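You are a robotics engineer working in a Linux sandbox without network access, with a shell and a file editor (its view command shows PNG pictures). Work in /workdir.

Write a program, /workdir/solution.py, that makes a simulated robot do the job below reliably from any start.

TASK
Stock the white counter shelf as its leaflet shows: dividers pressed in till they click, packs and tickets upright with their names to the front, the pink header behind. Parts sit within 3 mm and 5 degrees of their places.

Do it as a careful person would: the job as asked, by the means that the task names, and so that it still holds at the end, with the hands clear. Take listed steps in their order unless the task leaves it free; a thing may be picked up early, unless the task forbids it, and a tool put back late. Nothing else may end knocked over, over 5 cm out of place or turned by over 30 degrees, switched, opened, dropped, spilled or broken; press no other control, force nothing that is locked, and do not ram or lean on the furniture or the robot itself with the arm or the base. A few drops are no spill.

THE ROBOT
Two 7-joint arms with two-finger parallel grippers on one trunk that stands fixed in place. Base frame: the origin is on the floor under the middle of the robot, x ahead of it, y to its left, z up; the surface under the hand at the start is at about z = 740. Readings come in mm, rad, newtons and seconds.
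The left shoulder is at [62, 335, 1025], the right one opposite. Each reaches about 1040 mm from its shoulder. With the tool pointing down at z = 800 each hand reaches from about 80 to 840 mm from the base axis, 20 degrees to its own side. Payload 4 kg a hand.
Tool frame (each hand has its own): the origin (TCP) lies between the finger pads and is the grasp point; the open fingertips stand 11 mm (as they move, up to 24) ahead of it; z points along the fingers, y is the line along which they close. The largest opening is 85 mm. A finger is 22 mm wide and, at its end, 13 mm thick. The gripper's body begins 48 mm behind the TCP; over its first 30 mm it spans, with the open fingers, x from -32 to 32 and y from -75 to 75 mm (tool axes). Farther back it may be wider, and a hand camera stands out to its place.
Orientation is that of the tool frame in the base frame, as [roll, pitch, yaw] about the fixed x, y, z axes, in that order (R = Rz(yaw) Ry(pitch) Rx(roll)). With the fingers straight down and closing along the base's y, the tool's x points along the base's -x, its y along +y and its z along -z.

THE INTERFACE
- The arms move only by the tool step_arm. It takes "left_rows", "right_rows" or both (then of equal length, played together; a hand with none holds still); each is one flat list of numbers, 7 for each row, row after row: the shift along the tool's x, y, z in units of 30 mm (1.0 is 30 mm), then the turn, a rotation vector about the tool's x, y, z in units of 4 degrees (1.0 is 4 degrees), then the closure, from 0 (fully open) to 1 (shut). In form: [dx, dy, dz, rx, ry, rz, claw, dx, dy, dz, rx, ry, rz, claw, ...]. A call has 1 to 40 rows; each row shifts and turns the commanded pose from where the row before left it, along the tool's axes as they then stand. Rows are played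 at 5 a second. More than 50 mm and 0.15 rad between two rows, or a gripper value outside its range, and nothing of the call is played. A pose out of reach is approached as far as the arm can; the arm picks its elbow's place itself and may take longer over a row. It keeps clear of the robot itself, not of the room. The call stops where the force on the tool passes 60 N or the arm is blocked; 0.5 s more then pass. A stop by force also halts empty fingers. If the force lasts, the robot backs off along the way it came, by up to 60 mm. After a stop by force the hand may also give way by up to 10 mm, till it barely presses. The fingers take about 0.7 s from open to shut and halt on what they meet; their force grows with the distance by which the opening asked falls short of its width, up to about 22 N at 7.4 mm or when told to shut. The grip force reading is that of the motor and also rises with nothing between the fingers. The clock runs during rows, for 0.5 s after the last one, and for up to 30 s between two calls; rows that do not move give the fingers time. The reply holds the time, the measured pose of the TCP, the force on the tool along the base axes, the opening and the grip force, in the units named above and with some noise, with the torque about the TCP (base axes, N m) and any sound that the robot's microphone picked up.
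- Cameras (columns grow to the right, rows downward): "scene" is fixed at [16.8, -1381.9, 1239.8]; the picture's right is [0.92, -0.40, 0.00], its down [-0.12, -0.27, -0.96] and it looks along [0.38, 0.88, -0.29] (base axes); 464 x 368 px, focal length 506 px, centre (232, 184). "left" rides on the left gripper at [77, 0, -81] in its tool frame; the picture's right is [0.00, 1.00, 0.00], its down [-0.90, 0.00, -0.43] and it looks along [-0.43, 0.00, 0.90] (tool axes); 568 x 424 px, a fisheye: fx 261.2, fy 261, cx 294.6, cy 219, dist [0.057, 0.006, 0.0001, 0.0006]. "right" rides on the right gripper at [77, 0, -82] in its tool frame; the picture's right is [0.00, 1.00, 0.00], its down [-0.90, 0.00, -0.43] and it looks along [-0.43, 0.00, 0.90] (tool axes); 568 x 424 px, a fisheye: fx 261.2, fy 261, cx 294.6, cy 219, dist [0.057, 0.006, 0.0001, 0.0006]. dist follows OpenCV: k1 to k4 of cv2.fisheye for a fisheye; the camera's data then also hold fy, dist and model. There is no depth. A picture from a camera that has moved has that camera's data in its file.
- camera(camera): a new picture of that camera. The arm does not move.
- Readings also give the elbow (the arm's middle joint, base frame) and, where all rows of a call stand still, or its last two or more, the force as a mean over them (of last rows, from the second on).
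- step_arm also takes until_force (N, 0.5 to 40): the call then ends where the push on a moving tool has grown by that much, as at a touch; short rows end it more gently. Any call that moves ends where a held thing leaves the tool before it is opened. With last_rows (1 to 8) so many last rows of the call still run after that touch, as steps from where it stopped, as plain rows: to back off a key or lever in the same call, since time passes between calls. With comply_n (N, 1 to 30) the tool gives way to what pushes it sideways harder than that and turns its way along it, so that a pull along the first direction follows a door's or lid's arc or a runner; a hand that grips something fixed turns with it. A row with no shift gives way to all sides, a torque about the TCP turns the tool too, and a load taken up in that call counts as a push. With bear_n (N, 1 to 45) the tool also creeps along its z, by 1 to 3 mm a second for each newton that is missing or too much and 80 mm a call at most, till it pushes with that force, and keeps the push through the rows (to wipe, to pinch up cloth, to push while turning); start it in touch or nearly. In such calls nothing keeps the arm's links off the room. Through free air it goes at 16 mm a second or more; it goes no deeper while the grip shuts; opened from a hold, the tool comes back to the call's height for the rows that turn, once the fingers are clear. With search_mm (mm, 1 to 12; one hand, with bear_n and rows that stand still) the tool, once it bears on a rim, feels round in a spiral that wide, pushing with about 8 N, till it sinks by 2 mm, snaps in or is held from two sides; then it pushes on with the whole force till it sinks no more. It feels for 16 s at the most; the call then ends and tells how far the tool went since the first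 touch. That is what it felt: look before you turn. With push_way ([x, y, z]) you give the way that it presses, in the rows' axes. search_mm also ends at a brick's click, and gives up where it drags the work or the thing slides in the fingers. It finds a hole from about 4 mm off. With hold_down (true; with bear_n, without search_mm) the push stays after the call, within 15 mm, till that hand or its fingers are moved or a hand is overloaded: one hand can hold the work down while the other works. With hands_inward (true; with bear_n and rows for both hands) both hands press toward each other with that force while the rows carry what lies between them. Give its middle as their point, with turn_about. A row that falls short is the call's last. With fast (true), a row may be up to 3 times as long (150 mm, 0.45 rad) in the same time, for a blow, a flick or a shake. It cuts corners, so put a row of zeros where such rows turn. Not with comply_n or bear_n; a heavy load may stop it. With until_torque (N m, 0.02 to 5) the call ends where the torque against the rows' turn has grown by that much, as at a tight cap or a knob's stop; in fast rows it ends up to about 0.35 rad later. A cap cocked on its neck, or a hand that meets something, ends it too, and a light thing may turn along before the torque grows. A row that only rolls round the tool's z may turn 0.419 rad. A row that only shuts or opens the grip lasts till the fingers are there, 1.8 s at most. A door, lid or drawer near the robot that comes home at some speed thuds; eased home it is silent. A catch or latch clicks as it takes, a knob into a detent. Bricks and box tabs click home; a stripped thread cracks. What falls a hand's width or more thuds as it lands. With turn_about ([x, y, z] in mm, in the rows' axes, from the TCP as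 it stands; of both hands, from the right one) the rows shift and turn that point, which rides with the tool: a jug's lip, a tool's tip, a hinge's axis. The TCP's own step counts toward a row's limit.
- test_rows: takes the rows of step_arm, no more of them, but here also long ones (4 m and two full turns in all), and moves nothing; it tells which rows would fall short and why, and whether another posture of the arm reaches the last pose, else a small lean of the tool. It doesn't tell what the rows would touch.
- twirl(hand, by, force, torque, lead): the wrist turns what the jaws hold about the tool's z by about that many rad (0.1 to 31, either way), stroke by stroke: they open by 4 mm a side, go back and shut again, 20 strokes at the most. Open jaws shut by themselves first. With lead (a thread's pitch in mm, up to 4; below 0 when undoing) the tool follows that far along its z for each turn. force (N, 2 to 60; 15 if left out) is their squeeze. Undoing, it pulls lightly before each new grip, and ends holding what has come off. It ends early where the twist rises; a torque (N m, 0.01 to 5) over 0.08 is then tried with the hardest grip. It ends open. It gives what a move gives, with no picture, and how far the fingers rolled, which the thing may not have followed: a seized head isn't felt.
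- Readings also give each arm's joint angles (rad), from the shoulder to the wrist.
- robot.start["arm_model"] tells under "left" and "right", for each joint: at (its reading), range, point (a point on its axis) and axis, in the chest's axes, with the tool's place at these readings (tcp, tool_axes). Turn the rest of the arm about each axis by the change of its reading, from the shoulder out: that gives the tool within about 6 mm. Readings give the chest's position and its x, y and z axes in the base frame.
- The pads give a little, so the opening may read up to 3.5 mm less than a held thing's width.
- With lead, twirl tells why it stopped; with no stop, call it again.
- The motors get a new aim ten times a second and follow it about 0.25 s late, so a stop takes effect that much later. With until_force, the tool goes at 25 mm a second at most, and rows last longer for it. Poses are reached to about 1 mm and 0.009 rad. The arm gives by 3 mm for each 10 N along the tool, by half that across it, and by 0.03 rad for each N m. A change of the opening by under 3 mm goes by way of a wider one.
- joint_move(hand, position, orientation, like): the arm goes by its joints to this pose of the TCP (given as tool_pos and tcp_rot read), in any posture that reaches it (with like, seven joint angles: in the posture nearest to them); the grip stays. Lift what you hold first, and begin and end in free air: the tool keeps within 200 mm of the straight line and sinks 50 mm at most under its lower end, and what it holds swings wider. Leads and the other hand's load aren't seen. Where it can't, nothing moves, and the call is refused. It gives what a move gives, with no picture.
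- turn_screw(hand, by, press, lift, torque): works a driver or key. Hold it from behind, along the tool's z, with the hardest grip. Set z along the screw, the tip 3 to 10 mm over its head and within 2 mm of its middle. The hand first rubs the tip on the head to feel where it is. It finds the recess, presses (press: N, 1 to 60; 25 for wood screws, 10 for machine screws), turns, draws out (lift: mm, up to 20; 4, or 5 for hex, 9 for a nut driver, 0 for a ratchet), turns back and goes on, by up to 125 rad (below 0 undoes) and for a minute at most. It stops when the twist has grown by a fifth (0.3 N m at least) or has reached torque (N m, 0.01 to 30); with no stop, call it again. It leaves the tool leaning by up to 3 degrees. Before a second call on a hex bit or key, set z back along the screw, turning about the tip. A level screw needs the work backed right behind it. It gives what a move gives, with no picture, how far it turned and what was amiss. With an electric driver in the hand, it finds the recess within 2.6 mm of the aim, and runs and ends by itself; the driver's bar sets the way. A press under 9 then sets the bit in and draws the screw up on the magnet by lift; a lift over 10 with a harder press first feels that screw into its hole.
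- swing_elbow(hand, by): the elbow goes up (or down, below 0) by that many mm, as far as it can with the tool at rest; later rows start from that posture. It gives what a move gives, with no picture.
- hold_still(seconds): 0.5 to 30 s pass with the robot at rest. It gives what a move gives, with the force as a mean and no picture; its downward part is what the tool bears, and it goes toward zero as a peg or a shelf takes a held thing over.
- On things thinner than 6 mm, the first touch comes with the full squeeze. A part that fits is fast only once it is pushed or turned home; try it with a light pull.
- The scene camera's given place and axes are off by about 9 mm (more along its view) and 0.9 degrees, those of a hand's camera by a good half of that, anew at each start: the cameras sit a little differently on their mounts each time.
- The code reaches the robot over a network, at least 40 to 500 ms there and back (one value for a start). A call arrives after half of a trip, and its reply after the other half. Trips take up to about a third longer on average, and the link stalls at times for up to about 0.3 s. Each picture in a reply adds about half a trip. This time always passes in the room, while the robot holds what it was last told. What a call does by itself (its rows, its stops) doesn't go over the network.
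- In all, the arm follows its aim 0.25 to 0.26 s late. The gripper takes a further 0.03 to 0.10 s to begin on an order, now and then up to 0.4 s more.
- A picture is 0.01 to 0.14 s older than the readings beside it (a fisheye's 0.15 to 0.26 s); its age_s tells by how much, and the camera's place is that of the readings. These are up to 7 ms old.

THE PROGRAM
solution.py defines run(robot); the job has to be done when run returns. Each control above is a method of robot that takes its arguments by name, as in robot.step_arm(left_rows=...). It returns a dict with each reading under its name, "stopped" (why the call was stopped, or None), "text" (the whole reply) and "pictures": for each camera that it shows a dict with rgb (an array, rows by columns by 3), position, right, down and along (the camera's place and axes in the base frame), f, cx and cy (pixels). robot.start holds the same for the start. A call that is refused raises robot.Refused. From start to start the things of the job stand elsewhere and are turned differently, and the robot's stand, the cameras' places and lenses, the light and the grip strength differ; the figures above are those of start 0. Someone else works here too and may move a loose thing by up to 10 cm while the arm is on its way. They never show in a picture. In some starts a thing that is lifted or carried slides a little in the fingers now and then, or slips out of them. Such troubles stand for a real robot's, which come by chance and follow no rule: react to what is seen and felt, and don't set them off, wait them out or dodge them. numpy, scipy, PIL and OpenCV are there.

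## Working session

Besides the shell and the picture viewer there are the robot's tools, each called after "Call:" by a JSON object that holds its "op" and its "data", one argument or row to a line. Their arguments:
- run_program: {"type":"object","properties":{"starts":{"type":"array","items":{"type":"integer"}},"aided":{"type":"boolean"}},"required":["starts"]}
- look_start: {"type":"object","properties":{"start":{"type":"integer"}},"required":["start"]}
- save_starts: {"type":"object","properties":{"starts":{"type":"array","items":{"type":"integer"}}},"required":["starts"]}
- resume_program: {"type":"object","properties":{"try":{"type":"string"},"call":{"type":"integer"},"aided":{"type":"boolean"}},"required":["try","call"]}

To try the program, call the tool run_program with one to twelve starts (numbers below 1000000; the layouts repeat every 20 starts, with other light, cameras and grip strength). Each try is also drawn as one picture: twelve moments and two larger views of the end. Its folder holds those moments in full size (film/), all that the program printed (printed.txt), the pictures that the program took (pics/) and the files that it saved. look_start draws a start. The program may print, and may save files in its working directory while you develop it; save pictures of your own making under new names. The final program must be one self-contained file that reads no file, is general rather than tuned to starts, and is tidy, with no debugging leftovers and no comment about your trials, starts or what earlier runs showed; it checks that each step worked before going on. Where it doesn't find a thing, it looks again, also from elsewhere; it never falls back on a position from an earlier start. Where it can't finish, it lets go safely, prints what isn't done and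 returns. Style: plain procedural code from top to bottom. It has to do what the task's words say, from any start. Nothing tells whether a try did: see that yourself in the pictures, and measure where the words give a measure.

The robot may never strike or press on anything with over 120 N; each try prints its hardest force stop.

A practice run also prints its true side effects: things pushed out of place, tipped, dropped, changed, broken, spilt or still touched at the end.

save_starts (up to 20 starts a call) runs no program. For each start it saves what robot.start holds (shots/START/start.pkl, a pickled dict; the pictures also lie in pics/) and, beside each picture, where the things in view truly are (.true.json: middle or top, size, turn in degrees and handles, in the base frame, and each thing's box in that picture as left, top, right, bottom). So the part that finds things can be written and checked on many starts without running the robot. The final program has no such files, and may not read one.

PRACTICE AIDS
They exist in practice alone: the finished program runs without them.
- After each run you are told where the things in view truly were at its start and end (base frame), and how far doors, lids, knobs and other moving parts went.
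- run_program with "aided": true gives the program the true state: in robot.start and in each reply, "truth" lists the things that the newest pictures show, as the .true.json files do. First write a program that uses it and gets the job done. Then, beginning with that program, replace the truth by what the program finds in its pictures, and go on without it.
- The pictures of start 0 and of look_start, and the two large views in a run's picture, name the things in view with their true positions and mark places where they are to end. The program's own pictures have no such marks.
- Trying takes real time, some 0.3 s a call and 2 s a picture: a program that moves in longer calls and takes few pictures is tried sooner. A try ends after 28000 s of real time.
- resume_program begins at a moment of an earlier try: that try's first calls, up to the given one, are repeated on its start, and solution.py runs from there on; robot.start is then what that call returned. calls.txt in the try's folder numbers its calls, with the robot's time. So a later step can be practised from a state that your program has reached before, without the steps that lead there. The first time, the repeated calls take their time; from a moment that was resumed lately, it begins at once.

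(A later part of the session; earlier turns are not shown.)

```bash
cd /workdir; cat dev/p3_room.py dev/p4_find.py
```

```text
# The room as far as it is known. Each thing has a kind, a colour and a pose. A part also gets a place,
# and while it is carried, the hand and its pose in that hand's tool frame.

shelf = {'kind': 'shelf', 'colour': 'white'}
fixtures = [{'kind': 'table', 'colour': 'wood', 'pose': shift(z=TABLE)}]
parts = []
shunned = []
work_area = np.zeros((2, 3))
PARKED = {'right': pointing_down(380, -480, 1020, -60), 'left': pointing_down(330, 430, 1020, 55)}
MAP_ORIGIN, MAP_CELL, MAP_SIZE = np.array([0, -900]), 3.0, (350, 600)
# How high a carried part goes over the table and over other things, and the TCP for the knuckles to clear the packs.
CARRY_HEIGHT, CARRY_GAP, TCP_HEIGHT = 40.0, 18.0, 84.0


def name(part):
    return part['kind'] if part['kind'] == 'divider' else f"{part['colour']} {part['kind']}"


def places_of(part):
    """The places that the leaflet shows for such a part, in the shelf's frame, in the order of filling."""
    u = LANES.get(part['colour'])
    return {'divider': [(96, 0, 37), (0, 0, 37), (-96, 0, 37)], 'pack': [(u, 29, 55.75), (u, -29, 55.75)],
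            'ticket': [(u, -75, 29)], 'header': [(0, 68, 106)]}[part['kind']]


def in_bounds(points):
    """The nearest points on that stretch of the table which belongs to this job."""
    return np.clip(points, *work_area + [[-95, -145, 0], [200, 110, 0]])


def all_but(part=None):
    return [thing for thing in fixtures + parts if thing is not part and not thing.get('lost')]


def box_corners(kind, pose):
    return apply(pose, np.concatenate([corners(b) for b in BOXES[kind]]))


def bottom(kind, pose):
    return box_corners(kind, pose)[:, 2].min()


@lru_cache
def gripper_points(width):
    camera, wrist = box(38, 100, -28, 28, -125, -68), box(-46, 46, -46, 46, -330, -150)
    return np.concatenate([lattice(b, 6 if b[1, 2] > -50 else 16) for b in gripper_boxes(width) + [camera, wrist]])


def clearance(points, things):
    """How near the points come to any of the things, of which none counts as thinner than 9 mm; below zero inside one."""
    nearest = 60.0
    for thing in things:
        local = apply(inv(thing['pose']), points)
        low, high = local.min(0), local.max(0)
        for b in BOXES[thing['kind']]:
            b = grown(b, (9 - b[1] + b[0]).clip(0) / 2)
            if np.maximum(b[0] - high, low - b[1]).max() < nearest:
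                beyond = np.maximum(b[0] - local, local - b[1])
                nearest = min(nearest, (norm(beyond.clip(0), axis=1) + beyond.max(1).clip(max=0)).min())
    return nearest


def room_for(width, poses, things):
    return min(clearance(apply(T, gripper_points(round(width))), things) for T in poses)


def travel(hand, goal):
    """Takes the empty hand to the goal, above everything and, where the leaflet is in the way, in front of it."""
    if hand in wound_up:
        unwind(hand)
    here, width = tool(hand), asked_opening[hand]
    if max(apart(here, goal)) < 15:
        return move(hand, goal)
    tallest = max([TABLE + 92] + [box_corners(part['kind'], part['pose'])[:, 2].max() for part in parts])
    ends = [raised(hand, T, max(0, tallest + 15 - apply(T, gripper_points(round(width)))[:, 2].min())) for T in (here, goal)]
    for back in (0, 60, 120):
        stops = [ends[0]] + [shift(-back) @ T for T in ends if back] + [ends[1]]
        if room_for(width, way_through(hand, stops, 45)[2::2] + ends, [f for f in fixtures if f['kind'] == 'leaflet']) > 5:
            break
    else:
        stops = ends
    move(hand, *stops, goal)


def unwind(hand):
    """An arm that has fallen short or passed a part over may have turned its wrist or elbow the other way round."""
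    wound_up.remove(hand)
    with suppress(Mishap):
        travel(hand, PARKED[hand])
    take_posture(hand, PARKED[hand])


def make_way_for(hand):
    """Parks the other hand."""
    other = HANDS[1 - HANDS.index(hand)]
    if apart(tool(other), PARKED[other])[0] > 20:
        travel(other, PARKED[other])


def map_cells(points):
    return np.clip(np.round((points[..., :2] - MAP_ORIGIN) / MAP_CELL).astype(np.int32), 0, np.subtract(MAP_SIZE, 1))


def skyline(things):
    """A map of how high the things stand above the table."""
    heights = np.zeros(MAP_SIZE, np.float32)
    blocks = [apply(thing['pose'], corners(b)) for thing in things for b in BOXES[thing['kind']]]
    for block in sorted(blocks, key=lambda block: block[:, 2].max()):
        cv2.fillConvexPoly(heights, cv2.convexHull(map_cells(block)[:, ::-1].copy()), block[:, 2].max() - TABLE)
    return heights


def beneath(heights, footprint, margin):
    """The map of the greatest height under a footprint, for each place of its origin."""
    cells = np.round(footprint[:, 1::-1] / MAP_CELL).astype(np.int32)
    pad = round(margin / MAP_CELL)
    half = abs(cells).max() + pad
    kernel = np.zeros((2 * half + 1,) * 2, np.uint8)
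    cv2.fillConvexPoly(kernel, cv2.convexHull(cells + half), 1)
    return cv2.dilate(heights, cv2.dilate(kernel, cv2.getStructuringElement(cv2.MORPH_ELLIPSE, (2 * pad + 1,) * 2)))


def route(part, goal):
    """Poses of the tool that bring the held part to the goal, round things rather than high over them.

    The way has two straight legs; the part is turned where they meet."""
    kind, hand, held = part['kind'], part['hand'], part['held']
    ends = tool(hand) @ held, goal
    load = np.r_[box_corners(kind, np.eye(4)), apply(inv(held), corners(centred(22, opening(hand) + 26, 0)))]
    heights = skyline(all_but(part))
    bends = np.r_[[T[:3, 3] for T in ends], lattice(work_area, 15)]
    cost, levels = 0, []
    for T in ends:
        line = T[:3, 3] + np.linspace(0, 1, 120)[:, None, None] * (bends - T[:3, 3])
        under = beneath(heights, load @ T[:3, :3].T, 4)[tuple(map_cells(line).T)].max(1)
        levels.append((under + CARRY_GAP).clip(max(CARRY_HEIGHT, TCP_HEIGHT - (T @ inv(held))[2, 3] + bottom(kind, T))))
        there = np.tile(T @ inv(held), (len(bends), 1, 1))
        there[:, :2, 3] += (bends - T[:3, 3])[:, :2]
        cost = cost + (norm((bends - T[:3, 3])[:, :2], axis=1) + 30) * levels[-1] + 1e6 * ~in_reach(hand, there)
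    swept = np.concatenate([apply(turn('z', angle), load @ T[:3, :3].T) for T in ends for angle in range(0, 360, 15)])
    if apart(*ends)[1] > 3:
        levels.append(np.maximum(beneath(heights, swept, 6)[tuple(map_cells(bends).T)] + CARRY_GAP, levels[1]))
    best = (cost + 150 * levels[-1]).argmin()
    first, second, turning = (levels[i][best] for i in (0, 1, -1))
    stops = [(0, ends[0][:3, 3], first), (0, bends[best], first), (0, bends[best], turning), (1, bends[best], turning),
             (1, bends[best], second), (1, goal[:3, 3], second)]
    poses = []
    for end, (x, y, _), level in stops:
        T = ends[end]
        pose = shift(x - T[0, 3], y - T[1, 3], TABLE + level - bottom(kind, T)) @ T @ inv(held)
        if not poses or max(apart(pose, poses[-1])) > 0.5:
            poses.append(pose)
    note('route', name(part), bends[best][:2], first, turning, second)
    return poses + [goal @ inv(held)]


# Finding things.

READY = {'left': pointing_down(450, 250, 1020, 20), 'right': pointing_down(450, -230, 1020, -20)}
ON_THE_LEVEL, ANY_WAY = [10, 10, 0, 0, 0, 0.2], [10, 10, 10, 0.2, 0.2, 0.2]
IN_RACKS, RACK_FLOOR, RACK_PITCH = ('ticket', 'header'), 8.0, 75.0

# Places to look from, as x and y from the shelf, height above the table and heading.
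SHELF_VIEWS = {'left': [(0, 130, 150, 10), (0, 150, 160, 90), (-50, 170, 170, 180)],
               'right': [(0, -110, 150, -20), (0, 90, 150, 0), (-20, 100, 150, -90), (-50, 0, 170, -180), (0, -130, 160, -90)]}
# Parts of the table: the hand that looks, the area from the shelf, what may stand there, and the views.
AREAS = [('left', box(-200, 230, 180, 520, 0, 0), 'pack',
          [(0, 420, 200, 90), (90, 330, 200, 30), (-60, 350, 200, 30), (-40, 250, 200, 270)]),
         ('right', box(-200, 230, -500, -180, 0, 0), 'pack',
          [(-40, -260, 200, -270), (0, -450, 200, -90), (110, -350, 200, -30), (-60, -330, 200, -30)]),
         ('right', box(-290, -100, -460, -200, RACK_FLOOR, RACK_FLOOR), 'header',
          [(-230, -320, 170, -30), (-190, -290, 170, -140), (-190, -340, 170, -180)]),
         ('right', box(-290, -100, -190, 120, 0, 0), 'divider',
          [(-180, 70, 150, -270), (-180, -150, 150, -90), (-180, -30, 150, -20)]),
         ('right', box(-290, -130, 20, 360, RACK_FLOOR, RACK_FLOOR), 'ticket',
          [(-220, 70, 120, 0), (-220, 170, 120, 0), (-220, 270, 120, 0)])]
STOCK = [('pack', colour) for colour in LANES] * 2 + [('header', 'pink')] + [('ticket', 'mixed')] * 4 + [('divider', 'black')] * 3


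def view_from(hand, x, y, height, yaw):
    """A picture from this place, or from as near to it as the arm and the things around allow."""
    T = pointing_down(x, y, TABLE + height, yaw)
    for _ in range(40):
        excess = wrist_turn(hand, T) - np.clip(wrist_turn(hand, T), 4 - WRIST_RANGE, WRIST_RANGE - 4)
        T = T @ turn('z', excess)
        if not reaches(hand, T):
            T = shift(*unit(T[:2, 3] - SHOULDER[hand][:2]) * (12 if extension(hand, T) < 400 else -12)) @ T
        elif room_for(asked_opening[hand], [T], all_but()) < 15:
            T = shift(-8, 0, 12) @ T
        else:
            break
    with suppress(Mishap):
        travel(hand, T)
    return look(hand)


def views_by_shelf(hand, places, offset=(0, 0, 0)):
    make_way_for(hand)
    x, y = shelf['pose'][:2, 3]
    return [view_from(hand, *np.add((x + dx, y + dy, height), offset), yaw) for dx, dy, height, yaw in places]


def standing(kind, headings=range(0, 180, 12)):
    """Upright poses over the origin."""
    return [turn('z', angle) @ shift(z=SIZE.get(kind, CORE[kind])[2] / 2) for angle in headings]


def lying(kind, leans=(90,)):
    """Poses over the origin in which a part has fallen over by so many degrees."""
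    sides = [turn(axis, lean) for axis in {'divider': 'y', 'pack': 'xy'}.get(kind, 'x') for lean in leans]
    return [turn('z', angle) @ shift(z=-bottom(kind, side)) @ side for side in sides for angle in range(0, 180, 12)]


def find_leaflet(views):
    """The leaflet leans back behind the shelf. Its lower part hides the wood, and its sides show as edges."""
    spots = lattice(box(80, 180, -200, 200, 0, 0), 5) + shelf['pose'][:3, 3]
    poses = np.array([shift(*spot) for spot in spots]) @ turn('z', -90) @ turn('x', -30)
    wood = colour_maps(['wood'], views, [{**shelf, 'colour': 'wood'}])
    edges, scores = edge_maps(wood), 0
    bands = [(1, box(214, 238, 0, 0, 5, 125)), (0.5, box(0, 200, 0, 0, -15, -3)),
             (-1, box(180, 204, 0, 0, 5, 125)), (-0.5, box(0, 200, 0, 0, 3, 15)), (-3, box(4, 202, 0, 0, 4, 124))]
    for side in ([1, 1, 1], [-1, 1, 1]):
        edge, shown = mean_colour(edges, poses, lattice(box(210, 210, 0, 0, 5, 280), 8) * side)
        scores += 2 * edge * np.minimum(1, shown)
        scores += sum(weight * mean_colour(wood, poses, lattice(band, 12) * side)[0] for weight, band in bands)
    note('leaflet', poses[scores.argmax()][:2, 3] - shelf['pose'][:2, 3], scores.max())
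    return {'kind': 'leaflet', 'colour': 'mixed', 'pose': shift(-5) @ poses[scores.argmax()]}


def find_shelf(hand, seen):
    """Measures the shelf's pose, and with it how this hand's camera sits; gives the views that served for it."""
    spots = lattice(box(350, 750, -400, 150, TABLE, TABLE), 12)
    for attempt in range(3):
        guesses = [shelf.get('pose')]
        if attempt or 'pose' not in shelf:
            found = search('shelf', colour_maps(['white'], seen, []), spots, standing('shelf', range(-130, -49, 10)), count=6)
            guesses = [shift(z=TABLE - pose[2, 3]) @ pose for _, pose in found]
            shelf['pose'] = guesses[0]
            fixtures[1:] = shelf, find_leaflet(seen)
        views = views_by_shelf(hand, SHELF_VIEWS[hand], (-15 * attempt, 0, 20 * attempt))
        for pose in guesses:
            for _ in range(2):
                pose, quality = fit_shelf(views, pose, calibrate=True)
            note('shelf', hand, pose[:2, 3], heading(pose), quality, mount[hand][:3, 3], 1000 * rotvec(mount[hand]))
            if quality > 0.74:
                shelf['pose'] = pose
                fixtures[1:] = shelf, find_leaflet(seen + views)
                return views
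            mount[hand] = np.eye(4)
        seen = seen + views + [view_from(hand, 430, y, 300, heading(READY[hand])) for y in (-200, 0)]
    raise Mishap('the shelf was not found')


def rack_for(part, pose):
    in_rack = part['kind'] in IN_RACKS and tilt(pose) < 10 and abs(bottom(part['kind'], pose) - TABLE - RACK_FLOOR) < 1.5
    return [{'kind': part['kind'] + ' rack', 'colour': 'wood', 'pose': pose}] * int(in_rack)


def likely_side(part, views, pose):
    """Tells a part's sides apart by its print, by a pack's stripe and barcode, and by the way it stood and would topple."""
    last = part.get('pose', shelf['pose'])
    toppled = unit((pose - last)[:3, 3] * [1, 1, 0]) + [0, 0, 1]
    score = 0.1 * pose[:3, 0] @ last[:3, 0] + 0.03 * pose[:3, 2] @ toppled
    if 'face' in part:
        score += print_match(part, pose, views, unseen=0.5 if part['kind'] == 'ticket' else 0.35)
    if part['kind'] == 'pack':
        score += 0.6 * barcode_score(part, views, pose) - 0.3 * on_its_head(pose)
        return score * ('pose' in part) + stripe_scores(part, views, pose[None])[0]
    return 3 * score * (part['kind'] in IN_RACKS)


def overlap(part, pose):
    """The share of the part that would lie inside other things in this pose; slots and grooves may hold some of it."""
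    points = apply(pose, lattice(centred(*CORE[part['kind']]), 8))
    inside = {thing['kind']: False for thing in all_but(part)}
    for thing in all_but(part):
        inside[thing['kind']] |= hidden(points, points + 0.01, thing['pose'], BOXES[thing['kind']], -2)
    return sum(max(0, mask.mean() - 0.4 * (kind in ('shelf', part['kind'] + ' rack'))) for kind, mask in inside.items())


def fit_card(part, views, pose):
    """A standing card's outline and crease are easily taken for each other, so it is fitted from several starts."""
    others = all_but(part) + rack_for(part, pose)
    fits = [fit_part(part, views, pose @ shift(y=dv), [2, 2, 0, 0, 0, 0.03], others, within=2) for dv in (0, 1.5, -1.5, 3, -3)]
    return max(fits, key=lambda fit: fit[1])


def best_match(part, views, spots, rests, loose=False):
    """Searches for a part by its colour and fits its outline; gives how well it matches, and its pose.

    A grey patch of the room can pass for a white or a black pack, but it has neither stripe nor barcode."""
    others, fits = all_but(part), []
    for other in others:
        if other['kind'] in SIZE:
            spots = spots[(norm(spots[:, :2] - other['pose'][:2, 3], axis=1) > 25) | (spots[:, 2] > other['pose'][2, 3] + 20)]
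    found = search(part['kind'], colour_maps(colours_of(part), views, others), spots, rests, loose)
    for score, pose in [(score, pose) for score, pose in found[:2] if score > found[0][0] - 0.15]:
        any_side_up = part['kind'] != 'divider' and tilt(pose) > 45 or part['kind'] == 'pack' and 'pose' in part
        axes = np.eye(3) if any_side_up else [upward_axis(pose)]
        for guess in [pose] + [pose @ twist(np.r_[0, 0, 0, np.pi * axis]) for axis in axes]:
            fitted, quality = fit_part(part, views, guess, ANY_WAY if loose else ON_THE_LEVEL, others + rack_for(part, guess))
            if part['kind'] in IN_RACKS and not loose:
                fitted, quality = fit_card(part, views, fitted)
            quality *= max(0, 1 - 2.5 * overlap(part, fitted)) * (clearance(fitted[None, :3, 3], others) > -2)
            fits.append((score + quality + likely_side(part, views, fitted), score, quality, fitted))
    _, score, quality, pose = max(fits, key=lambda fit: fit[0])
    note('match', name(part), loose, pose[:3, 3], heading(pose), tilt(pose), score, quality, np.array([fit[0] for fit in fits]))
    match = np.sqrt(max(0, score) * quality)
    if part['kind'] == 'pack' and part['colour'] in GREYS and abs(pose[2, 2]) > 0.985:
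        marks = 0.6 * barcode_score(part, views, pose) if on_its_head(pose) else stripe_scores(part, views, pose[None])[0]
        match += 0.4 * (marks - 0.6)
    return match, pose


def next_in_rack(part, views):
    """The tickets stand in a row, so each further one is looked for beside those already found."""
    known = [other['pose'] for other in parts if other['kind'] == 'ticket']
    maps, matches = colour_maps(colours_of(part), views, all_but(part)), [(0, known[0])]
    for guess in [pose @ shift(side * RACK_PITCH) for pose in known for side in (-1, 1)]:
        if min(apart(guess, pose)[0] for pose in known) > RACK_PITCH / 2:
            pose, quality = fit_card(part, views, guess)
            matches.append((0.2 + (contrast(maps, 'ticket', pose[None])[0] + quality) / 2, pose))
    note('row', np.array([match[0] for match in matches]))
    return max(matches, key=lambda match: match[0])


def find_standing(part, areas, margin):
    """Looks for a part where and how such parts stand at first; gives how well it matches, and its pose."""
    kind = part['kind']
    matches = [next_in_rack(part, areas[-1])] if kind == 'ticket' and any(other['kind'] == kind for other in parts) else []
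    spread, step = (12, 6) if kind in IN_RACKS else (48, 12) if kind == 'divider' and not margin else (90, 12)
    rests = standing(kind, range(-90 - spread, -89 + spread, step))
    for (_, area, there, _), views in zip(AREAS, areas) if margin or not matches else []:
        if there == kind:
            spots = lattice(grown(area, [margin, margin, 0]) + shelf['pose'][:3, 3], 4 if kind == 'ticket' else 7)
            matches.append(best_match(part, views, spots, rests))
    return max(matches, key=lambda match: match[0])


def line_up(tickets):
    """The tickets stand evenly spaced in one rack, so the three that agree best tell where each is, with its slot."""
    tickets.sort(key=lambda ticket: ticket['pose'][1, 3])
    rows = [np.polyfit(kept, [tickets[k]['pose'][:3, 3] for k in kept], 1, full=True) for kept in combinations(range(len(tickets)), 3)]
    step, first = min(rows, key=lambda row: row[1].sum())[0]
    for k, ticket in enumerate(tickets):
        pose = shift(*first + k * step) @ turn('z', np.degrees(np.arctan2(-step[1], -step[0])))
        note('line up', (inv(pose) @ ticket['pose'])[:2, 3], heading(inv(pose) @ ticket['pose']))
        if max(apart(pose, ticket['pose'])) < 5:
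            ticket['pose'][:] = pose


def read_print(part, views):
    """Notes a part's front as the best of the views shows it; the other pack of its colour looks the same."""
    twins = [other for other in parts if part['kind'] == 'pack' and name(other) == name(part) and 'face' not in other]
    for view, each in product(showing(part, part['pose'], views)[:1], [part] + twins):
        each['face'] = face_tones(part['kind'], view, part['pose'][None])[0]


def read_prints(areas):
    """Notes what the printed faces look like, and gives the tickets their colours by comparing them."""
    printed = [part for part in parts if part['kind'] != 'divider']
    for part in printed:
        read_print(part, [view for area, views in zip(AREAS, areas) if area[2] == part['kind'] for view in views])
    for part in printed:
        if 'face' not in part:
            read_print(part, look_around(*part['pose'][:2, 3], 130))
    if any('face' not in part for part in parts if part['kind'] in IN_RACKS):
        raise Mishap('a card cannot be read')
    tickets = [part for part in parts if part['kind'] == 'ticket']
    for colour, weights in (('yellow', [0, 1, 0]), ('blue', [-1, -1, 0]), ('white', [0, 0, 1]), ('black', [0, 0, -1])):
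        tickets.sort(key=lambda ticket: ticket['face'].mean((0, 1)) @ weights)
        tickets.pop()['colour'] = colour


def survey():
    """Finds the shelf, the leaflet and all parts."""
    for hand, T in READY.items():
        asked_opening[hand], mount[hand] = FULL_OPENING, np.eye(4)
        take_posture(hand, T)
    overview = [look(hand) for hand in HANDS]
    from_left = find_shelf('left', overview)
    find_shelf('right', overview + from_left)
    mount['left'] = np.eye(4)
    for _ in range(2):
        fit_shelf(from_left, shelf['pose'], calibrate=True, doubt=0.5)
    note('left again', mount['left'][:3, 3], 1000 * rotvec(mount['left']))
    areas, missing = [[] for _ in AREAS], list(STOCK)
    for attempt, offset in enumerate([(0, 0, 0), (-40, 50, 40), (40, -50, 20)]):
        for (hand, _, kind, places), views in zip(AREAS, areas):
            if kind in dict(missing):
                views += views_by_shelf(hand, places, offset)
        for kind, colour in list(missing):
            part = {'kind': kind, 'colour': colour, 'place': None, 'hand': None, 'done': False, 'mishaps': 0, 'blocked': []}
            match, part['pose'] = find_standing(part, areas, 40 * attempt)
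            if match > 0.52 - 0.04 * attempt:
                missing.remove((kind, colour))
                parts.append(part)
                fixtures.extend(rack_for(part, part['pose']))
    if missing:
        raise Mishap('not found: ' + ', '.join(name({'kind': kind, 'colour': colour}) for kind, colour in missing))
    line_up([part for part in parts if part['kind'] == 'ticket'])
    read_prints(areas)
    middles = np.array([thing['pose'][:3, 3] for thing in parts + [shelf]])
    work_area[:] = box(middles[:, 0].min() + 20, shelf['pose'][0, 3] + 70, middles[:, 1].min(), middles[:, 1].max(), TABLE, TABLE)


def look_around(x, y, height):
    """Pictures of a spot from four sides."""
    hand = 'right' if y < 0 or extension('right', pointing_down(x, y, TABLE + 140, 0)) < 700 else 'left'
    make_way_for(hand)
    set_opening(hand, FULL_OPENING)
    headings = bearing(hand, shift(x, y)) + np.array([45, 135, 225, 315])
    if wrist_turn(hand, tool(hand)) > 0:
        headings = headings[::-1]
    return [view_from(hand, *apply(shift(x, y) @ turn('z', yaw), [-30, 0, 0])[:2], height, yaw) for yaw in headings]


def by_the_pockets(part, views, middle):
    """Against the stocked shelf a ticket's colour tells little, so there it is looked for by its print."""
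    anchor = shelf['pose'] @ shift(apply(inv(shelf['pose']), [*middle, 0])[0], -82, 25)
    maps, matches = colour_maps(colours_of(part), views, all_but(part)), [(0, anchor)]
    heights, foot = TABLE + skyline(all_but(part)), lattice(box(-28, 28, 0, 0, -18, -18), 4)
    for guess in search_print(part, views, anchor):
        shown = showing(part, guess, views)

        def scoring(poses):
            risen = abs(apply_each(poses, foot) - apply(guess, foot))[..., 2].mean(1)
            return print_scores(part, shown, poses) + 0.2 * contrast(maps, 'ticket', poses) - 0.02 * risen

        if shown and norm((guess[:3, 3] - in_bounds(guess[:3, 3]))[:2]) < 30:
            _, pose = climb(scoring, guess, True, (3, 3, 2, 2, 1.5, 1, 1, 0.6, 0.4))
            afloat = max(0, (apply(pose, foot)[:, 2] - heights[tuple(map_cells(apply(pose, foot)).T)]).min())
            agreement = print_scores(part, shown, pose[None])[0] * (1 - 2.5 * overlap(part, pose)) - 0.01 * afloat
            matches.append((min(2 * agreement - 0.75, agreement - 0.04), pose))
            note('by print', pose[:3, 3], heading(pose), tilt(pose), len(shown), matches[-1][0])
    return max(matches, key=lambda match: match[0])


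def in_the_shelf(part, views):
    """At its place in the shelf a card is best known by its print, and a white pack by its stripe and its edges."""
    guess = shelf['pose'] @ shift(*part['place'])
    if part['kind'] in IN_RACKS:
        return print_match(part, guess, views), guess
    spots = np.array([guess @ shift(*spot) for spot in lattice(box(-9, 9, -70, 10, 0, 0), 2)])
    poses = np.concatenate([spots @ turn('z', angle) for angle in range(-24, 25, 4)])
    pose, quality = fit_part(part, views, poses[stripe_scores(part, views, poses).argmax()], ON_THE_LEVEL, all_but(part), within=4)
    note('white on white', pose[:3, 3], heading(pose), quality)
    return 0.9 * quality, pose


def find_near(part, views, middle, reach):
    """Looks for a part that may stand, lie or lean, on the table, in the shelf or on top of other things."""
    kind = part['kind']
    spots = np.unique(in_bounds(lattice(box(-reach, reach, -reach, reach, 0, 0), 7) + [*middle, TABLE]), axis=0)
    spots[:, 2] += np.minimum(skyline([shelf])[tuple(map_cells(spots).T)], 20)
    places = np.array([*apply(shelf['pose'], places_of(part)), *(f['pose'][:3, 3] for f in fixtures if f['kind'] == kind + ' rack')])
    level = best_match(part, views, np.r_[spots, places - standing(kind)[0][:3, 3]], standing(kind))
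    if part['place'] and norm(places[0, :2] - middle) < 130 and (kind in IN_RACKS or part['colour'] == 'white'):
        level = max(level, in_the_shelf(part, views), key=lambda match: match[0])
    if kind == 'pack':
        level = max(level, best_match(part, views, spots, lying(kind)), key=lambda match: match[0])
    rise = np.outer(TABLE + skyline(all_but(part))[tuple(map_cells(spots).T)] - spots[:, 2], [0, 0, 1])
    raised = [(spots + fraction * rise)[(25 < rise[:, 2]) & (rise[:, 2] < 100)] for fraction in (0.5, 1)]
    rests = standing(kind) + lying(kind, (90,) if kind == 'pack' else (-60, -30, 30, 60, 90))
    loose = best_match(part, views, np.concatenate([spots, *raised]), rests, loose=True)
    if kind == 'ticket':
        loose = max(loose, by_the_pockets(part, views, middle), key=lambda match: match[0])
    if level[0] > loose[0] - 0.05:
        return level
    return loose[0], levelled(loose[1]) if tilt(loose[1]) < 3 else loose[1]


def knocked_neighbours(part, views, middle):
    """The loose parts round a spot that are no longer seen where they stood."""
    near = [other for other in parts if other is not part and not other['done'] and norm(other['pose'][:2, 3] - middle) < 125]
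    fits = [fit_part(other, views, other['pose'], ON_THE_LEVEL, all_but(other), within=3) for other in near]
    note('neighbours', [(name(o), round(q, 2), np.round(apart(T, o['pose']), 1).tolist()) for o, (T, q) in zip(near, fits)])
    return [other for other, (pose, quality) in zip(near, fits) if quality < 0.5 or max(apart(pose, other['pose'])) > 4]


def find_again(part):
    """Looks for a part that is not where it was, first near there and then farther off; it may have upset others."""
    middle = part['pose'][:2, 3]
    for height, reach in ((150, 130), (130, 50), (240, 280), (140, 50)):
        views = look_around(*middle, height)
        part['lost'] = True
        upset = knocked_neighbours(part, views, middle) if reach == 130 else []
        for other in upset:
            other['lost'] = True
        match, pose = find_near(part, views, middle, reach)
        note('again', name(part), pose[:3, 3], heading(pose), tilt(pose), match, truth_error(part, pose))
        found = match > (0.6 if reach > 50 else 0.5) and norm(pose[:2, 3] - middle) < 75
        middle = in_bounds((pose if reach > 50 else part['pose'])[:3, 3])[:2]
        part.update(lost=False, pose=pose if found or match > 0.7 else part['pose'])
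        for other in upset:
            match, pose = find_near(other, views, other['pose'][:2, 3], 100)
            note('upset', name(other), pose[:3, 3], heading(pose), tilt(pose), match, truth_error(other, pose))
            other.update(lost=False, pose=pose if match > 0.55 else other['pose'])
        if found:
            return
    raise Mishap(f'the {name(part)} was not found')
```

```bash
cd /workdir; sed -n 1,360p dev/p5_job.py
```

```text
# Gripping.

# For each kind: the turn that lays the fingers' line across the part, its width there, the room that the
# open fingers may leave, and places for the TCP in the part's frame with the tool's lean, the best first.
GRIPS = {'divider': (90, 3.0, (20, 11), [(0, 0, 22, 0), (0, 20, 22, 0), (0, -20, 22, 0), (0, 0, 22, 15), (0, 0, 22, -15)]),
         'pack': (0, 43.5, (18, 10, 5), [(0, 0, 38, 0), (18, 0, 38, 0), (-18, 0, 38, 0), (0, 0, 38, 15), (0, 0, 38, -15)]),
         'ticket': (90, 56.0, (9,), [(0, -3.5, 18, 0), (0, -3.5, 27, 0), (0, -8, 18, 0)]),
         'header': (0, 4.0, (20, 9), [(0, 0, 24, 0), (0, 0, 38, 0)] + [(x, 0, z, 0) for x in (24, -24, 48, -48) for z in (24, 38)])}
# How far from its middle a fallen part may be taken so that there is room for the other hand.
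ASIDE = {'divider': (40, 29, 50), 'pack': (26,), 'ticket': (0,), 'header': (50, 72)}
HOVER = {'divider': 40, 'pack': 36, 'ticket': 36, 'header': 44}


def upright_grips(kind, foot=False):
    """Ways to hold a part by its top or its foot. A grip has the tool's pose in the part's frame, and the reverse once it is held."""
    across, width, spares, points = GRIPS[kind]
    grips = []
    for (i, (x, y, z, lean)), (j, spare), half in product(enumerate(points), enumerate(spares), (0, 180)):
        T = turn('x', 180 * foot) @ shift(x, y, z) @ turn('z', across + half) @ DOWN @ turn('y', lean * (-1 if half else 1))
        grips.append({'pose': T, 'held': inv(T), 'width': width, 'opening': width + spare, 'slack': 0, 'cost': 0.3 * i + 0.15 * j})
    return grips


def side_grips(kind, pose, offsets):
    """Ways to take a fallen part across its height, rather with the fingers level, to which the part then turns.

    At a thin part the fingertips go down to what it lies on."""
    up, width, grips = upward_axis(pose), SIZE[kind][2], []
    along, lean = np.cross(up, [0, 0, 1]), np.arctan2(pose[2, 2], pose[2, :3] @ up)
    thickness, length = abs(up) @ CORE[kind], abs(along) @ CORE[kind]
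    for k, frame in enumerate([twist(np.r_[0, 0, 0, along * lean]), np.eye(4)]):
        level = (box_corners(kind, inv(frame)) @ up).min() - 1 if thickness < 10 else thickness / 2 - 20
        for (i, offset), spare, side, half in product(enumerate(offsets), (12, 6), (-1, 1), (-1, 1)):
            T = shift(*up * (level + fingertip(width + spare)) + along * side * offset * (length > 50))
            T[:3, :3] = np.c_[along * half, [0, 0, half], -up]
            grips.append({'pose': frame @ T, 'held': inv(T), 'width': width, 'opening': width + spare,
                          'slack': (4 + 14 * k * abs(lean)) * (thickness < 10), 'cost': 0.2 * i + 0.6 * (spare < 12) + 1.5 * k})
    return grips


def end_grips(pose):
    """Ways to take a ticket by its two ends with the fingers straight down, however far it leans."""
    width, rest, grips = SIZE['ticket'][0], levelled(pose), []
    rest[2, 3] += bottom('ticket', pose) - bottom('ticket', rest)
    edge = apply(pose, lattice(box(0, 0, 0, 0, -18, 18), 2)) - [0, 0, width / 2 * abs(pose[2, 0])]
    level = max(edge[:, 2].min() - 2.5, edge[:, 2].max() - 16)
    edge = edge[edge[:, 2] > level, :2]
    for offset, half in product((0, 6, -6, 12, -12), (90, -90)):
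        T = pointing_down(*edge.mean(0), level + fingertip(width + 9), np.degrees(np.arctan2(pose[1, 0], pose[0, 0])) + half) @ shift(offset)
        if abs(offset) < 7 + norm(edge[0] - edge[-1]) / 2 and abs(pose[2, 0]) < 0.35:
            grips.append({'pose': inv(pose) @ T, 'held': inv(T) @ rest, 'width': width, 'opening': width + 9,
                          'slack': 4, 'cost': abs(offset) / 20 - 2})
    return grips


def usable_grips(hand, part, pose, grips):
    """Those of the grips that this hand can reach and has room for with the part in this pose, each with a score."""
    kind, others, usable = part['kind'], all_but(part), []
    for grip in grips:
        T = pose @ grip['pose']
        if tilt(T) > 125 and reaches(hand, T, T @ shift(z=-HOVER[kind])):
            room = min(room_for(width, [T @ shift(z=-grip['slack'] - fingertip(width) + fingertip(grip['opening']))], others)
                       for width in (grip['opening'], grip['width']))
            failures = sum(max(apart(T, blocked)) < 5 for blocked in part['blocked'])
            score = min(room, 4) + 0.02 * min(room, 30) + 5 - grip['cost'] - 0.002 * abs(wrist_turn(hand, T)) - 2 * failures
            if room > -2 and score > 0:
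                usable.append({**grip, 'hand': hand, 'score': score})
    return usable


def next_grip(part, pose):
    """The best grip for the part's next step, with the goal, or None.

    The right hand takes an upright part for its seat; the left hand takes a fallen one, without a goal, to pass it over."""
    kind, choices = part['kind'], []
    if has_fallen(pose):
        choices = [(grip['score'], grip, None) for grip in usable_grips('left', part, pose, side_grips(kind, pose, ASIDE[kind]))]
    else:
        for grip, seat in product(usable_grips('right', part, pose, upright_grips(kind)), seats(part)):
            end = seat @ inv(grip['held'])
            if reaches('right', end, shift(z=30) @ end):
                choices.append((grip['score'] - 0.002 * abs(wrist_turn('right', end)) - 0.003 * apart(pose, seat)[1], grip, seat))
    return max(choices, key=lambda choice: choice[0])[1:] if choices else None


def best_fit(part, views, guesses, give, within=4, about=None):
    """The best of the fine fits from several guesses; the first has a small lead."""
    fits = [fit_part(part, views, guess, give, all_but(part), within, about) for guess in guesses]
    note('fits', np.array([f[1] for f in fits]))
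    return max(fits, key=lambda fit: fit[1] + 0.08 * (fit is fits[0]))


def look_before_grip(hand, part, grip):
    """Brings the open hand just over the part and measures where it is now."""
    kind = part['kind']
    make_way_for(hand)
    set_opening(hand, grip['opening'])
    for _ in range(3):
        before = part['pose']
        travel(hand, before @ grip['pose'] @ shift(z=-HOVER[kind]))
        views, across = [look(hand)], (before @ grip['pose'])[:2, 0 if kind == 'ticket' else 1]
        guesses = [shift(*across * step) @ before for step in (0, 3, -3)]
        if in_the_way(views[0], box_corners(kind, before), all_but(part)).mean() > 0.8:
            pose, quality = before, 1
        elif kind == 'pack':
            pose, quality = fit_part(part, views, before, ON_THE_LEVEL, all_but(part))
        elif kind == 'header' and not has_fallen(before):
            pose, quality = best_fit(part, views, guesses, [0.7, 5, 0, 0, 0, 0.05], about=before)
        else:
            pose, quality = best_fit(part, views, guesses, ON_THE_LEVEL)
            if kind == 'ticket' and tilt(pose) < 10:
                pose = fit_card(part, views, pose)[0]
        note('hover', name(part), (inv(before) @ pose)[:3, 3], heading(inv(before) @ pose), quality, truth_error(part, pose))
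        agrees = max(apart(pose, before)) < 3.5
        if quality < (0.3 if agrees else 0.5):
            raise Mishap(f'the {name(part)} is not where it was')
        part['pose'] = pose
        if agrees:
            return


def holds(hand, width):
    return max(0.5 * width, width - 5) < opening(hand) < width + 4


def check_held(part):
    part['pose'] = tool(part['hand']) @ part['held']
    if not holds(part['hand'], part['width']):
        raise Mishap(f'the {name(part)} is not in the fingers')


def close_on(hand, part, grip):
    """Goes the last way to the grip and shuts the fingers; gives the part's pose in the tool frame."""
    T = part['pose'] @ grip['pose']
    if not feel(hand, T, 5, 2 if grip['slack'] else 4):
        settle(hand, T)
    elif apart(tool(hand), T)[0] > grip['slack'] + 1:
        part['blocked'].append(T)
        raise Mishap(f'the fingers met something at the {name(part)}')
    set_opening(hand, 0)
    off = inv(tool(hand)) @ T
    note('closed', name(part), hand, off[:3, 3], opening(hand), reading[hand + '_ft_force'])
    if not holds(hand, grip['width']):
        part['blocked'].append(T)
        set_opening(hand, min(opening(hand) + 9, grip['opening']))
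        raise Mishap(f'the fingers missed the {name(part)}')
    return twist([off[0, 3], 0, off[2, 3], 0, rotvec(off)[1], 0]) @ grip['held']


def pick_up(part, grip, goal):
    hand = grip['hand']
    look_before_grip(hand, part, grip)
    part.update(held=close_on(hand, part, grip), hand=hand, goal=goal, width=grip['width'],
                sure=tilt(part['pose']) < 0.5, pressed=False, blocked=[])
    check_held(part)


def carry(part, goal):
    move(part['hand'], *route(part, goal), speed=30)
    check_held(part)


def let_go(part):
    """Opens the fingers a little and draws them back off the part."""
    check_held(part)
    hand, part['hand'] = part['hand'], None
    set_opening(hand, part['width'] + (4.5 if part['kind'] == 'pack' else 9))
    move(hand, tool(hand) @ shift(z=-38), speed=6)


def set_down(part, pose):
    """Lowers the part until it stands; it may have slid up or down in the fingers on its way."""
    hand, aim = part['hand'], pose @ inv(part['held'])
    if not feel(hand, shift(z=13) @ aim, 5, 3):
        settle(hand, shift(z=13) @ aim, 0.6)
    touched = feel(hand, shift(z=-7) @ aim, 3, 1) or feel(hand, shift(z=-24) @ aim, 3, 1)
    gap = tool(hand)[2, 3] - aim[2, 3]
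    note('set down', touched, (inv(pose) @ tool(hand) @ part['held'])[:3, 3], truth_error(part, pose))
    if not touched or gap > 22:
        raise Mishap(f'the {name(part)} does not stand where it should')
    part.update(held=inv(tool(hand)) @ shift(z=-gap) @ tool(hand) @ part['held'], sure=part['sure'] and gap > -7)
    let_go(part)


def free_poses(part, hands):
    """Poses in which these hands can leave the part on the bare table for the next hand; near and roomy ones first.

    A pack that stands on its head is left so far aslant that it lies down."""
    kind, heights, found = part['kind'], skyline(all_but(part)), []
    spots = lattice(work_area, 15)
    handy = {hand: abs(norm((spots - SHOULDER[hand])[:, :2], axis=1) - 490) < 190 for hand in HANDS}
    spots = spots[handy['left' if tilt(part['pose']) > 45 else 'right'] & np.any([handy[hand] for hand in hands], 0)]
    for spot in shunned:
        spots = spots[norm(spots[:, :2] - spot, axis=1) > 40]
    for angle, margin, lean in product((0, 30, -30, 60, -60, 90, -90), (32, 14), (42, -42) if on_its_head(part['pose']) else [0]):
        rest = turn('z', angle) @ shift(*-part['pose'][:3, 3]) @ levelled(part['pose']) @ turn('x', lean)
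        rest = shift(z=-bottom(kind, rest)) @ rest
        free = spots[beneath(heights, box_corners(kind, rest), margin + abs(lean) / 3)[tuple(map_cells(spots).T)] < 1]
        found += [(norm(spot - part['pose'][:3, 3]) + 0.3 * abs(angle) - 8 * margin, shift(*spot) @ rest) for spot in free]
    return [pose for _, pose in sorted(found, key=lambda item: item[0])[:400:2]]


def free_goal(part, grips):
    """One of these grips with a pose on the table that it can bring the part to, for a better grip there; or None."""
    for goal in free_poses(part, {grip['hand'] for grip in grips}) if grips else []:
        for grip in grips:
            T = goal @ inv(grip['held'])
            reached = reaches(grip['hand'], T, shift(z=40) @ T, T @ shift(z=-40), shift(z=40) @ levelled(goal) @ inv(grip['held']))
            if reached and room_for(grip['opening'], [shift(z=7) @ T], all_but(part)) > 0:
                if on_its_head(goal) or next_grip(part, goal):
                    return grip, goal
                break
    return None


def choose_free_goal(part):
    """Gives the held part a goal on the table, from where it can be taken anew."""
    choice = free_goal(part, [{'hand': part['hand'], 'held': part['held'], 'opening': part['width'] + 9}])
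    if not choice:
        raise Mishap(f'there is no room for the {name(part)}')
    part.update(goal=choice[1], sure=False)


def put_aside(part):
    """Sets the part down on the table; one that did not stand upright before is then looked at anew.

    A spot where that fails is not tried again for this part."""
    shunned.append(part['goal'][:2, 3])
    carry(part, shift(z=25) @ levelled(part['goal']))
    set_down(part, part['goal'])
    shunned.pop()
    if not part['sure']:
        find_again(part)


def drag(part, way):
    """Presses the shut fingertips lightly on the part's top and draws it along."""
    middle = part['pose'][:2, 3]
    points = apply(part['pose'], np.concatenate([lattice(b, 4) for b in BOXES[part['kind']]]))
    height = points[norm(points[:, :2] - middle, axis=1) < 15, 2].max() + fingertip(0)
    choices = [(-1, None, None)]
    for hand, yaw in product(HANDS, range(0, 360, 45)):
        T = pointing_down(*middle, height, heading(shelf['pose']) + yaw)
        room = room_for(0, [shift(*fraction * way) @ T for fraction in (0, 0.5, 1)], all_but(part))
        if room > 0 and reaches(hand, T, shift(*way) @ T, shift(z=30) @ T):
            choices.append((min(room, 8) + 3 * (hand == 'right') + (yaw % 90 == 0) - abs(wrist_turn(hand, T)) / 160, hand, T))
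    _, hand, top = max(choices, key=lambda choice: choice[0])
    if not hand:
        raise Mishap(f'no hand can get at the {name(part)}')
    make_way_for(hand)
    set_opening(hand, 0)
    travel(hand, shift(z=14) @ top)
    settle(hand, shift(z=14) @ top)
    if not feel(hand, shift(z=-10) @ top, 2.5, 2):
        raise Mishap(f'the {name(part)} is not where it was')
    start = tool(hand)
    take(robot.step_arm(**{hand + '_rows': rows_through(hand, way_through(hand, [shift(*way) @ start], 3))}, bear_n=3, comply_n=8))
    note('dragged', name(part), way, (start - top)[:3, 3], (tool(hand) - start)[:3, 3], reading[hand + '_ft_force'], truth_now(part))
    move(hand, shift(z=25) @ tool(hand), speed=6)
    part['pose'] = shift(*way) @ part['pose']


def way_out(part):
    """The shift over the table that takes the part into the open without running it into anything, or None.

    A standing divider can only be drawn lengthwise; a standing card only by its face, which lays it down."""
    kind, pose = part['kind'], part['pose']
    solid = (skyline(all_but(part)) > max(0, bottom(kind, pose) - TABLE) + 4).astype(np.uint8)
    gaps = MAP_CELL * (cv2.distanceTransform(1 - solid, cv2.DIST_L2, 3) - cv2.distanceTransform(solid, cv2.DIST_L2, 3))
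    points = apply(pose, frame_of(centred(*SIZE[kind]), 6))
    angles = range(0, 360, 30) if kind == 'pack' or tilt(pose) > 10 else (90, 270)
    choices = []
    for angle, length in product(angles, (12, 24, 40, 60)):
        way = length * turn('z', heading(pose) + angle)[:3, 0]
        passed = gaps[tuple(map_cells(points + np.linspace(0, 1, 21)[:, None, None] * way).T)].clip(max=30).T
        end = (pose[:3, 3] + way)[:2]
        astray = norm(end - end.clip(*work_area[:, :2]))
        if passed.min() > min(passed[0].min(), 6) - 4:
            choices.append((passed[-1].min() + passed[-1].mean() - 0.1 * length - 0.7 * astray, way))
    return max(choices, key=lambda choice: choice[0])[1] if choices else None


def take_hold(part):
    """Picks the part up for its next step or else for a better spot on the table; a hemmed-in part is first drawn out."""
    kind, pose = part['kind'], part['pose']
    direct = not (kind == 'ticket' and part['blocked']) if has_fallen(pose) else tilt(pose) < (0.5 if kind == 'pack' else 45)
    choice = next_grip(part, pose) if direct else None
    if not choice:
        offsets = sorted({0, ASIDE[kind][0] / 2, *ASIDE[kind]})
        grips = side_grips(kind, pose, offsets) if has_fallen(pose) else upright_grips(kind, foot=on_its_head(pose))
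        grips += end_grips(pose) if kind == 'ticket' else []
        grips = [grip for hand in HANDS for grip in usable_grips(hand, part, pose, grips)]
        choice = free_goal(part, sorted(grips, key=lambda grip: -grip['score'])[:24])
    way = way_out(part) if not choice or len(part['blocked']) > 1 else None
    if way is not None:
        part['blocked'].clear()
        drag(part, way)
        find_again(part)
    elif choice:
        pick_up(part, *choice)
    else:
        raise Mishap(f'no hand can take the {name(part)}')


def room_on_way(part, A, B):
    """How near the hand and the part that it holds come to other things between two poses of the tool."""
    poses = stretch(part['hand'], A, B, 25)
    load = np.array([apply(T @ part['held'], frame_of(centred(*SIZE[part['kind']]), 15)) for T in poses])
    return min(room_for(FULL_OPENING, poses, all_but(part)), clearance(load.reshape(-1, 3), all_but(part)))


def offer(part):
    """Holds the part out with the left hand, leaning toward the right one; gives the grip that this can take."""
    left = inv(part['held'])
    grips = sorted(upright_grips(part['kind']), key=lambda grip: grip['cost'] - min(apart(grip['pose'], left)[0], 58))
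    grips = [grip for grip in grips if np.allclose(grip['pose'][:3, 3], grips[0]['pose'][:3, 3]) and grip['cost'] == grips[0]['cost']]
    pose = shift(max(420, shelf['pose'][0, 3] - 140), -20, TABLE + 110)
    carry(part, shift(*(pose - part['pose'])[:2, 3], TABLE + 108 - bottom(part['kind'], part['pose'])) @ part['pose'])
    for height, azimuth in product((110, 150, 200), (0, -20, 20, -40, 40)):
        ways = apply(turn('z', azimuth), [[0, -1, -1], [0, 1, -1]])
        pose[2, 3], pose[:3, :3] = TABLE + height, Rotation.align_vectors(unit(ways), [left[:3, 2], [0, 0, -1]])[0].as_matrix()
        stops = shift(z=pose[2, 3] - part['pose'][2, 3]) @ tool('left'), pose @ left
        if not (reaches('left', *stops) and room_on_way(part, *stops) > 10 and can_move('left', *stops)):
            continue
        for grip in sorted(grips, key=lambda grip: abs(wrist_turn('right', pose @ grip['pose']))):
            T = pose @ grip['pose']
            if room_for(FULL_OPENING, [T], all_but(part)) > 12 and reaches('right', T):
                move('left', *stops, speed=25)
                check_held(part)
                if can_move('right', T @ shift(z=-80), T):
                    note('meeting', pose[:3, 3], azimuth, grip['pose'][:3, 3], wrist_turn('left', stops[1]), wrist_turn('right', T))
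                    return grip
    raise Mishap(f'the hands cannot pass the {name(part)}')


def hand_over(part):
    """Passes a fallen part from the left hand to the right, which takes it by its top and turns it upright."""
    make_way_for('left')
    wound_up.add('left')
    grip = offer(part)
    set_opening('right', grip['opening'])
    clear = part['pose'] @ grip['pose'] @ shift(z=-80)
    travel('right', clear)
    wound_up.add('right')
    try:
        held = close_on('right', part, grip)
    except Mishap:
        set_opening('right', grip['opening'])
        move('right', clear, speed=15)
        raise
    set_opening('left', part['width'] + 12)
    part.update(hand='right', held=held, width=grip['width'])
    move('left', tool('left') @ shift(z=-80), speed=12)
    make_way_for('right')
    check_held(part)
    T = tool('right')
    move('right', pointing_down(*T[:3, 3], heading(T)), speed=25)
    check_held(part)
```

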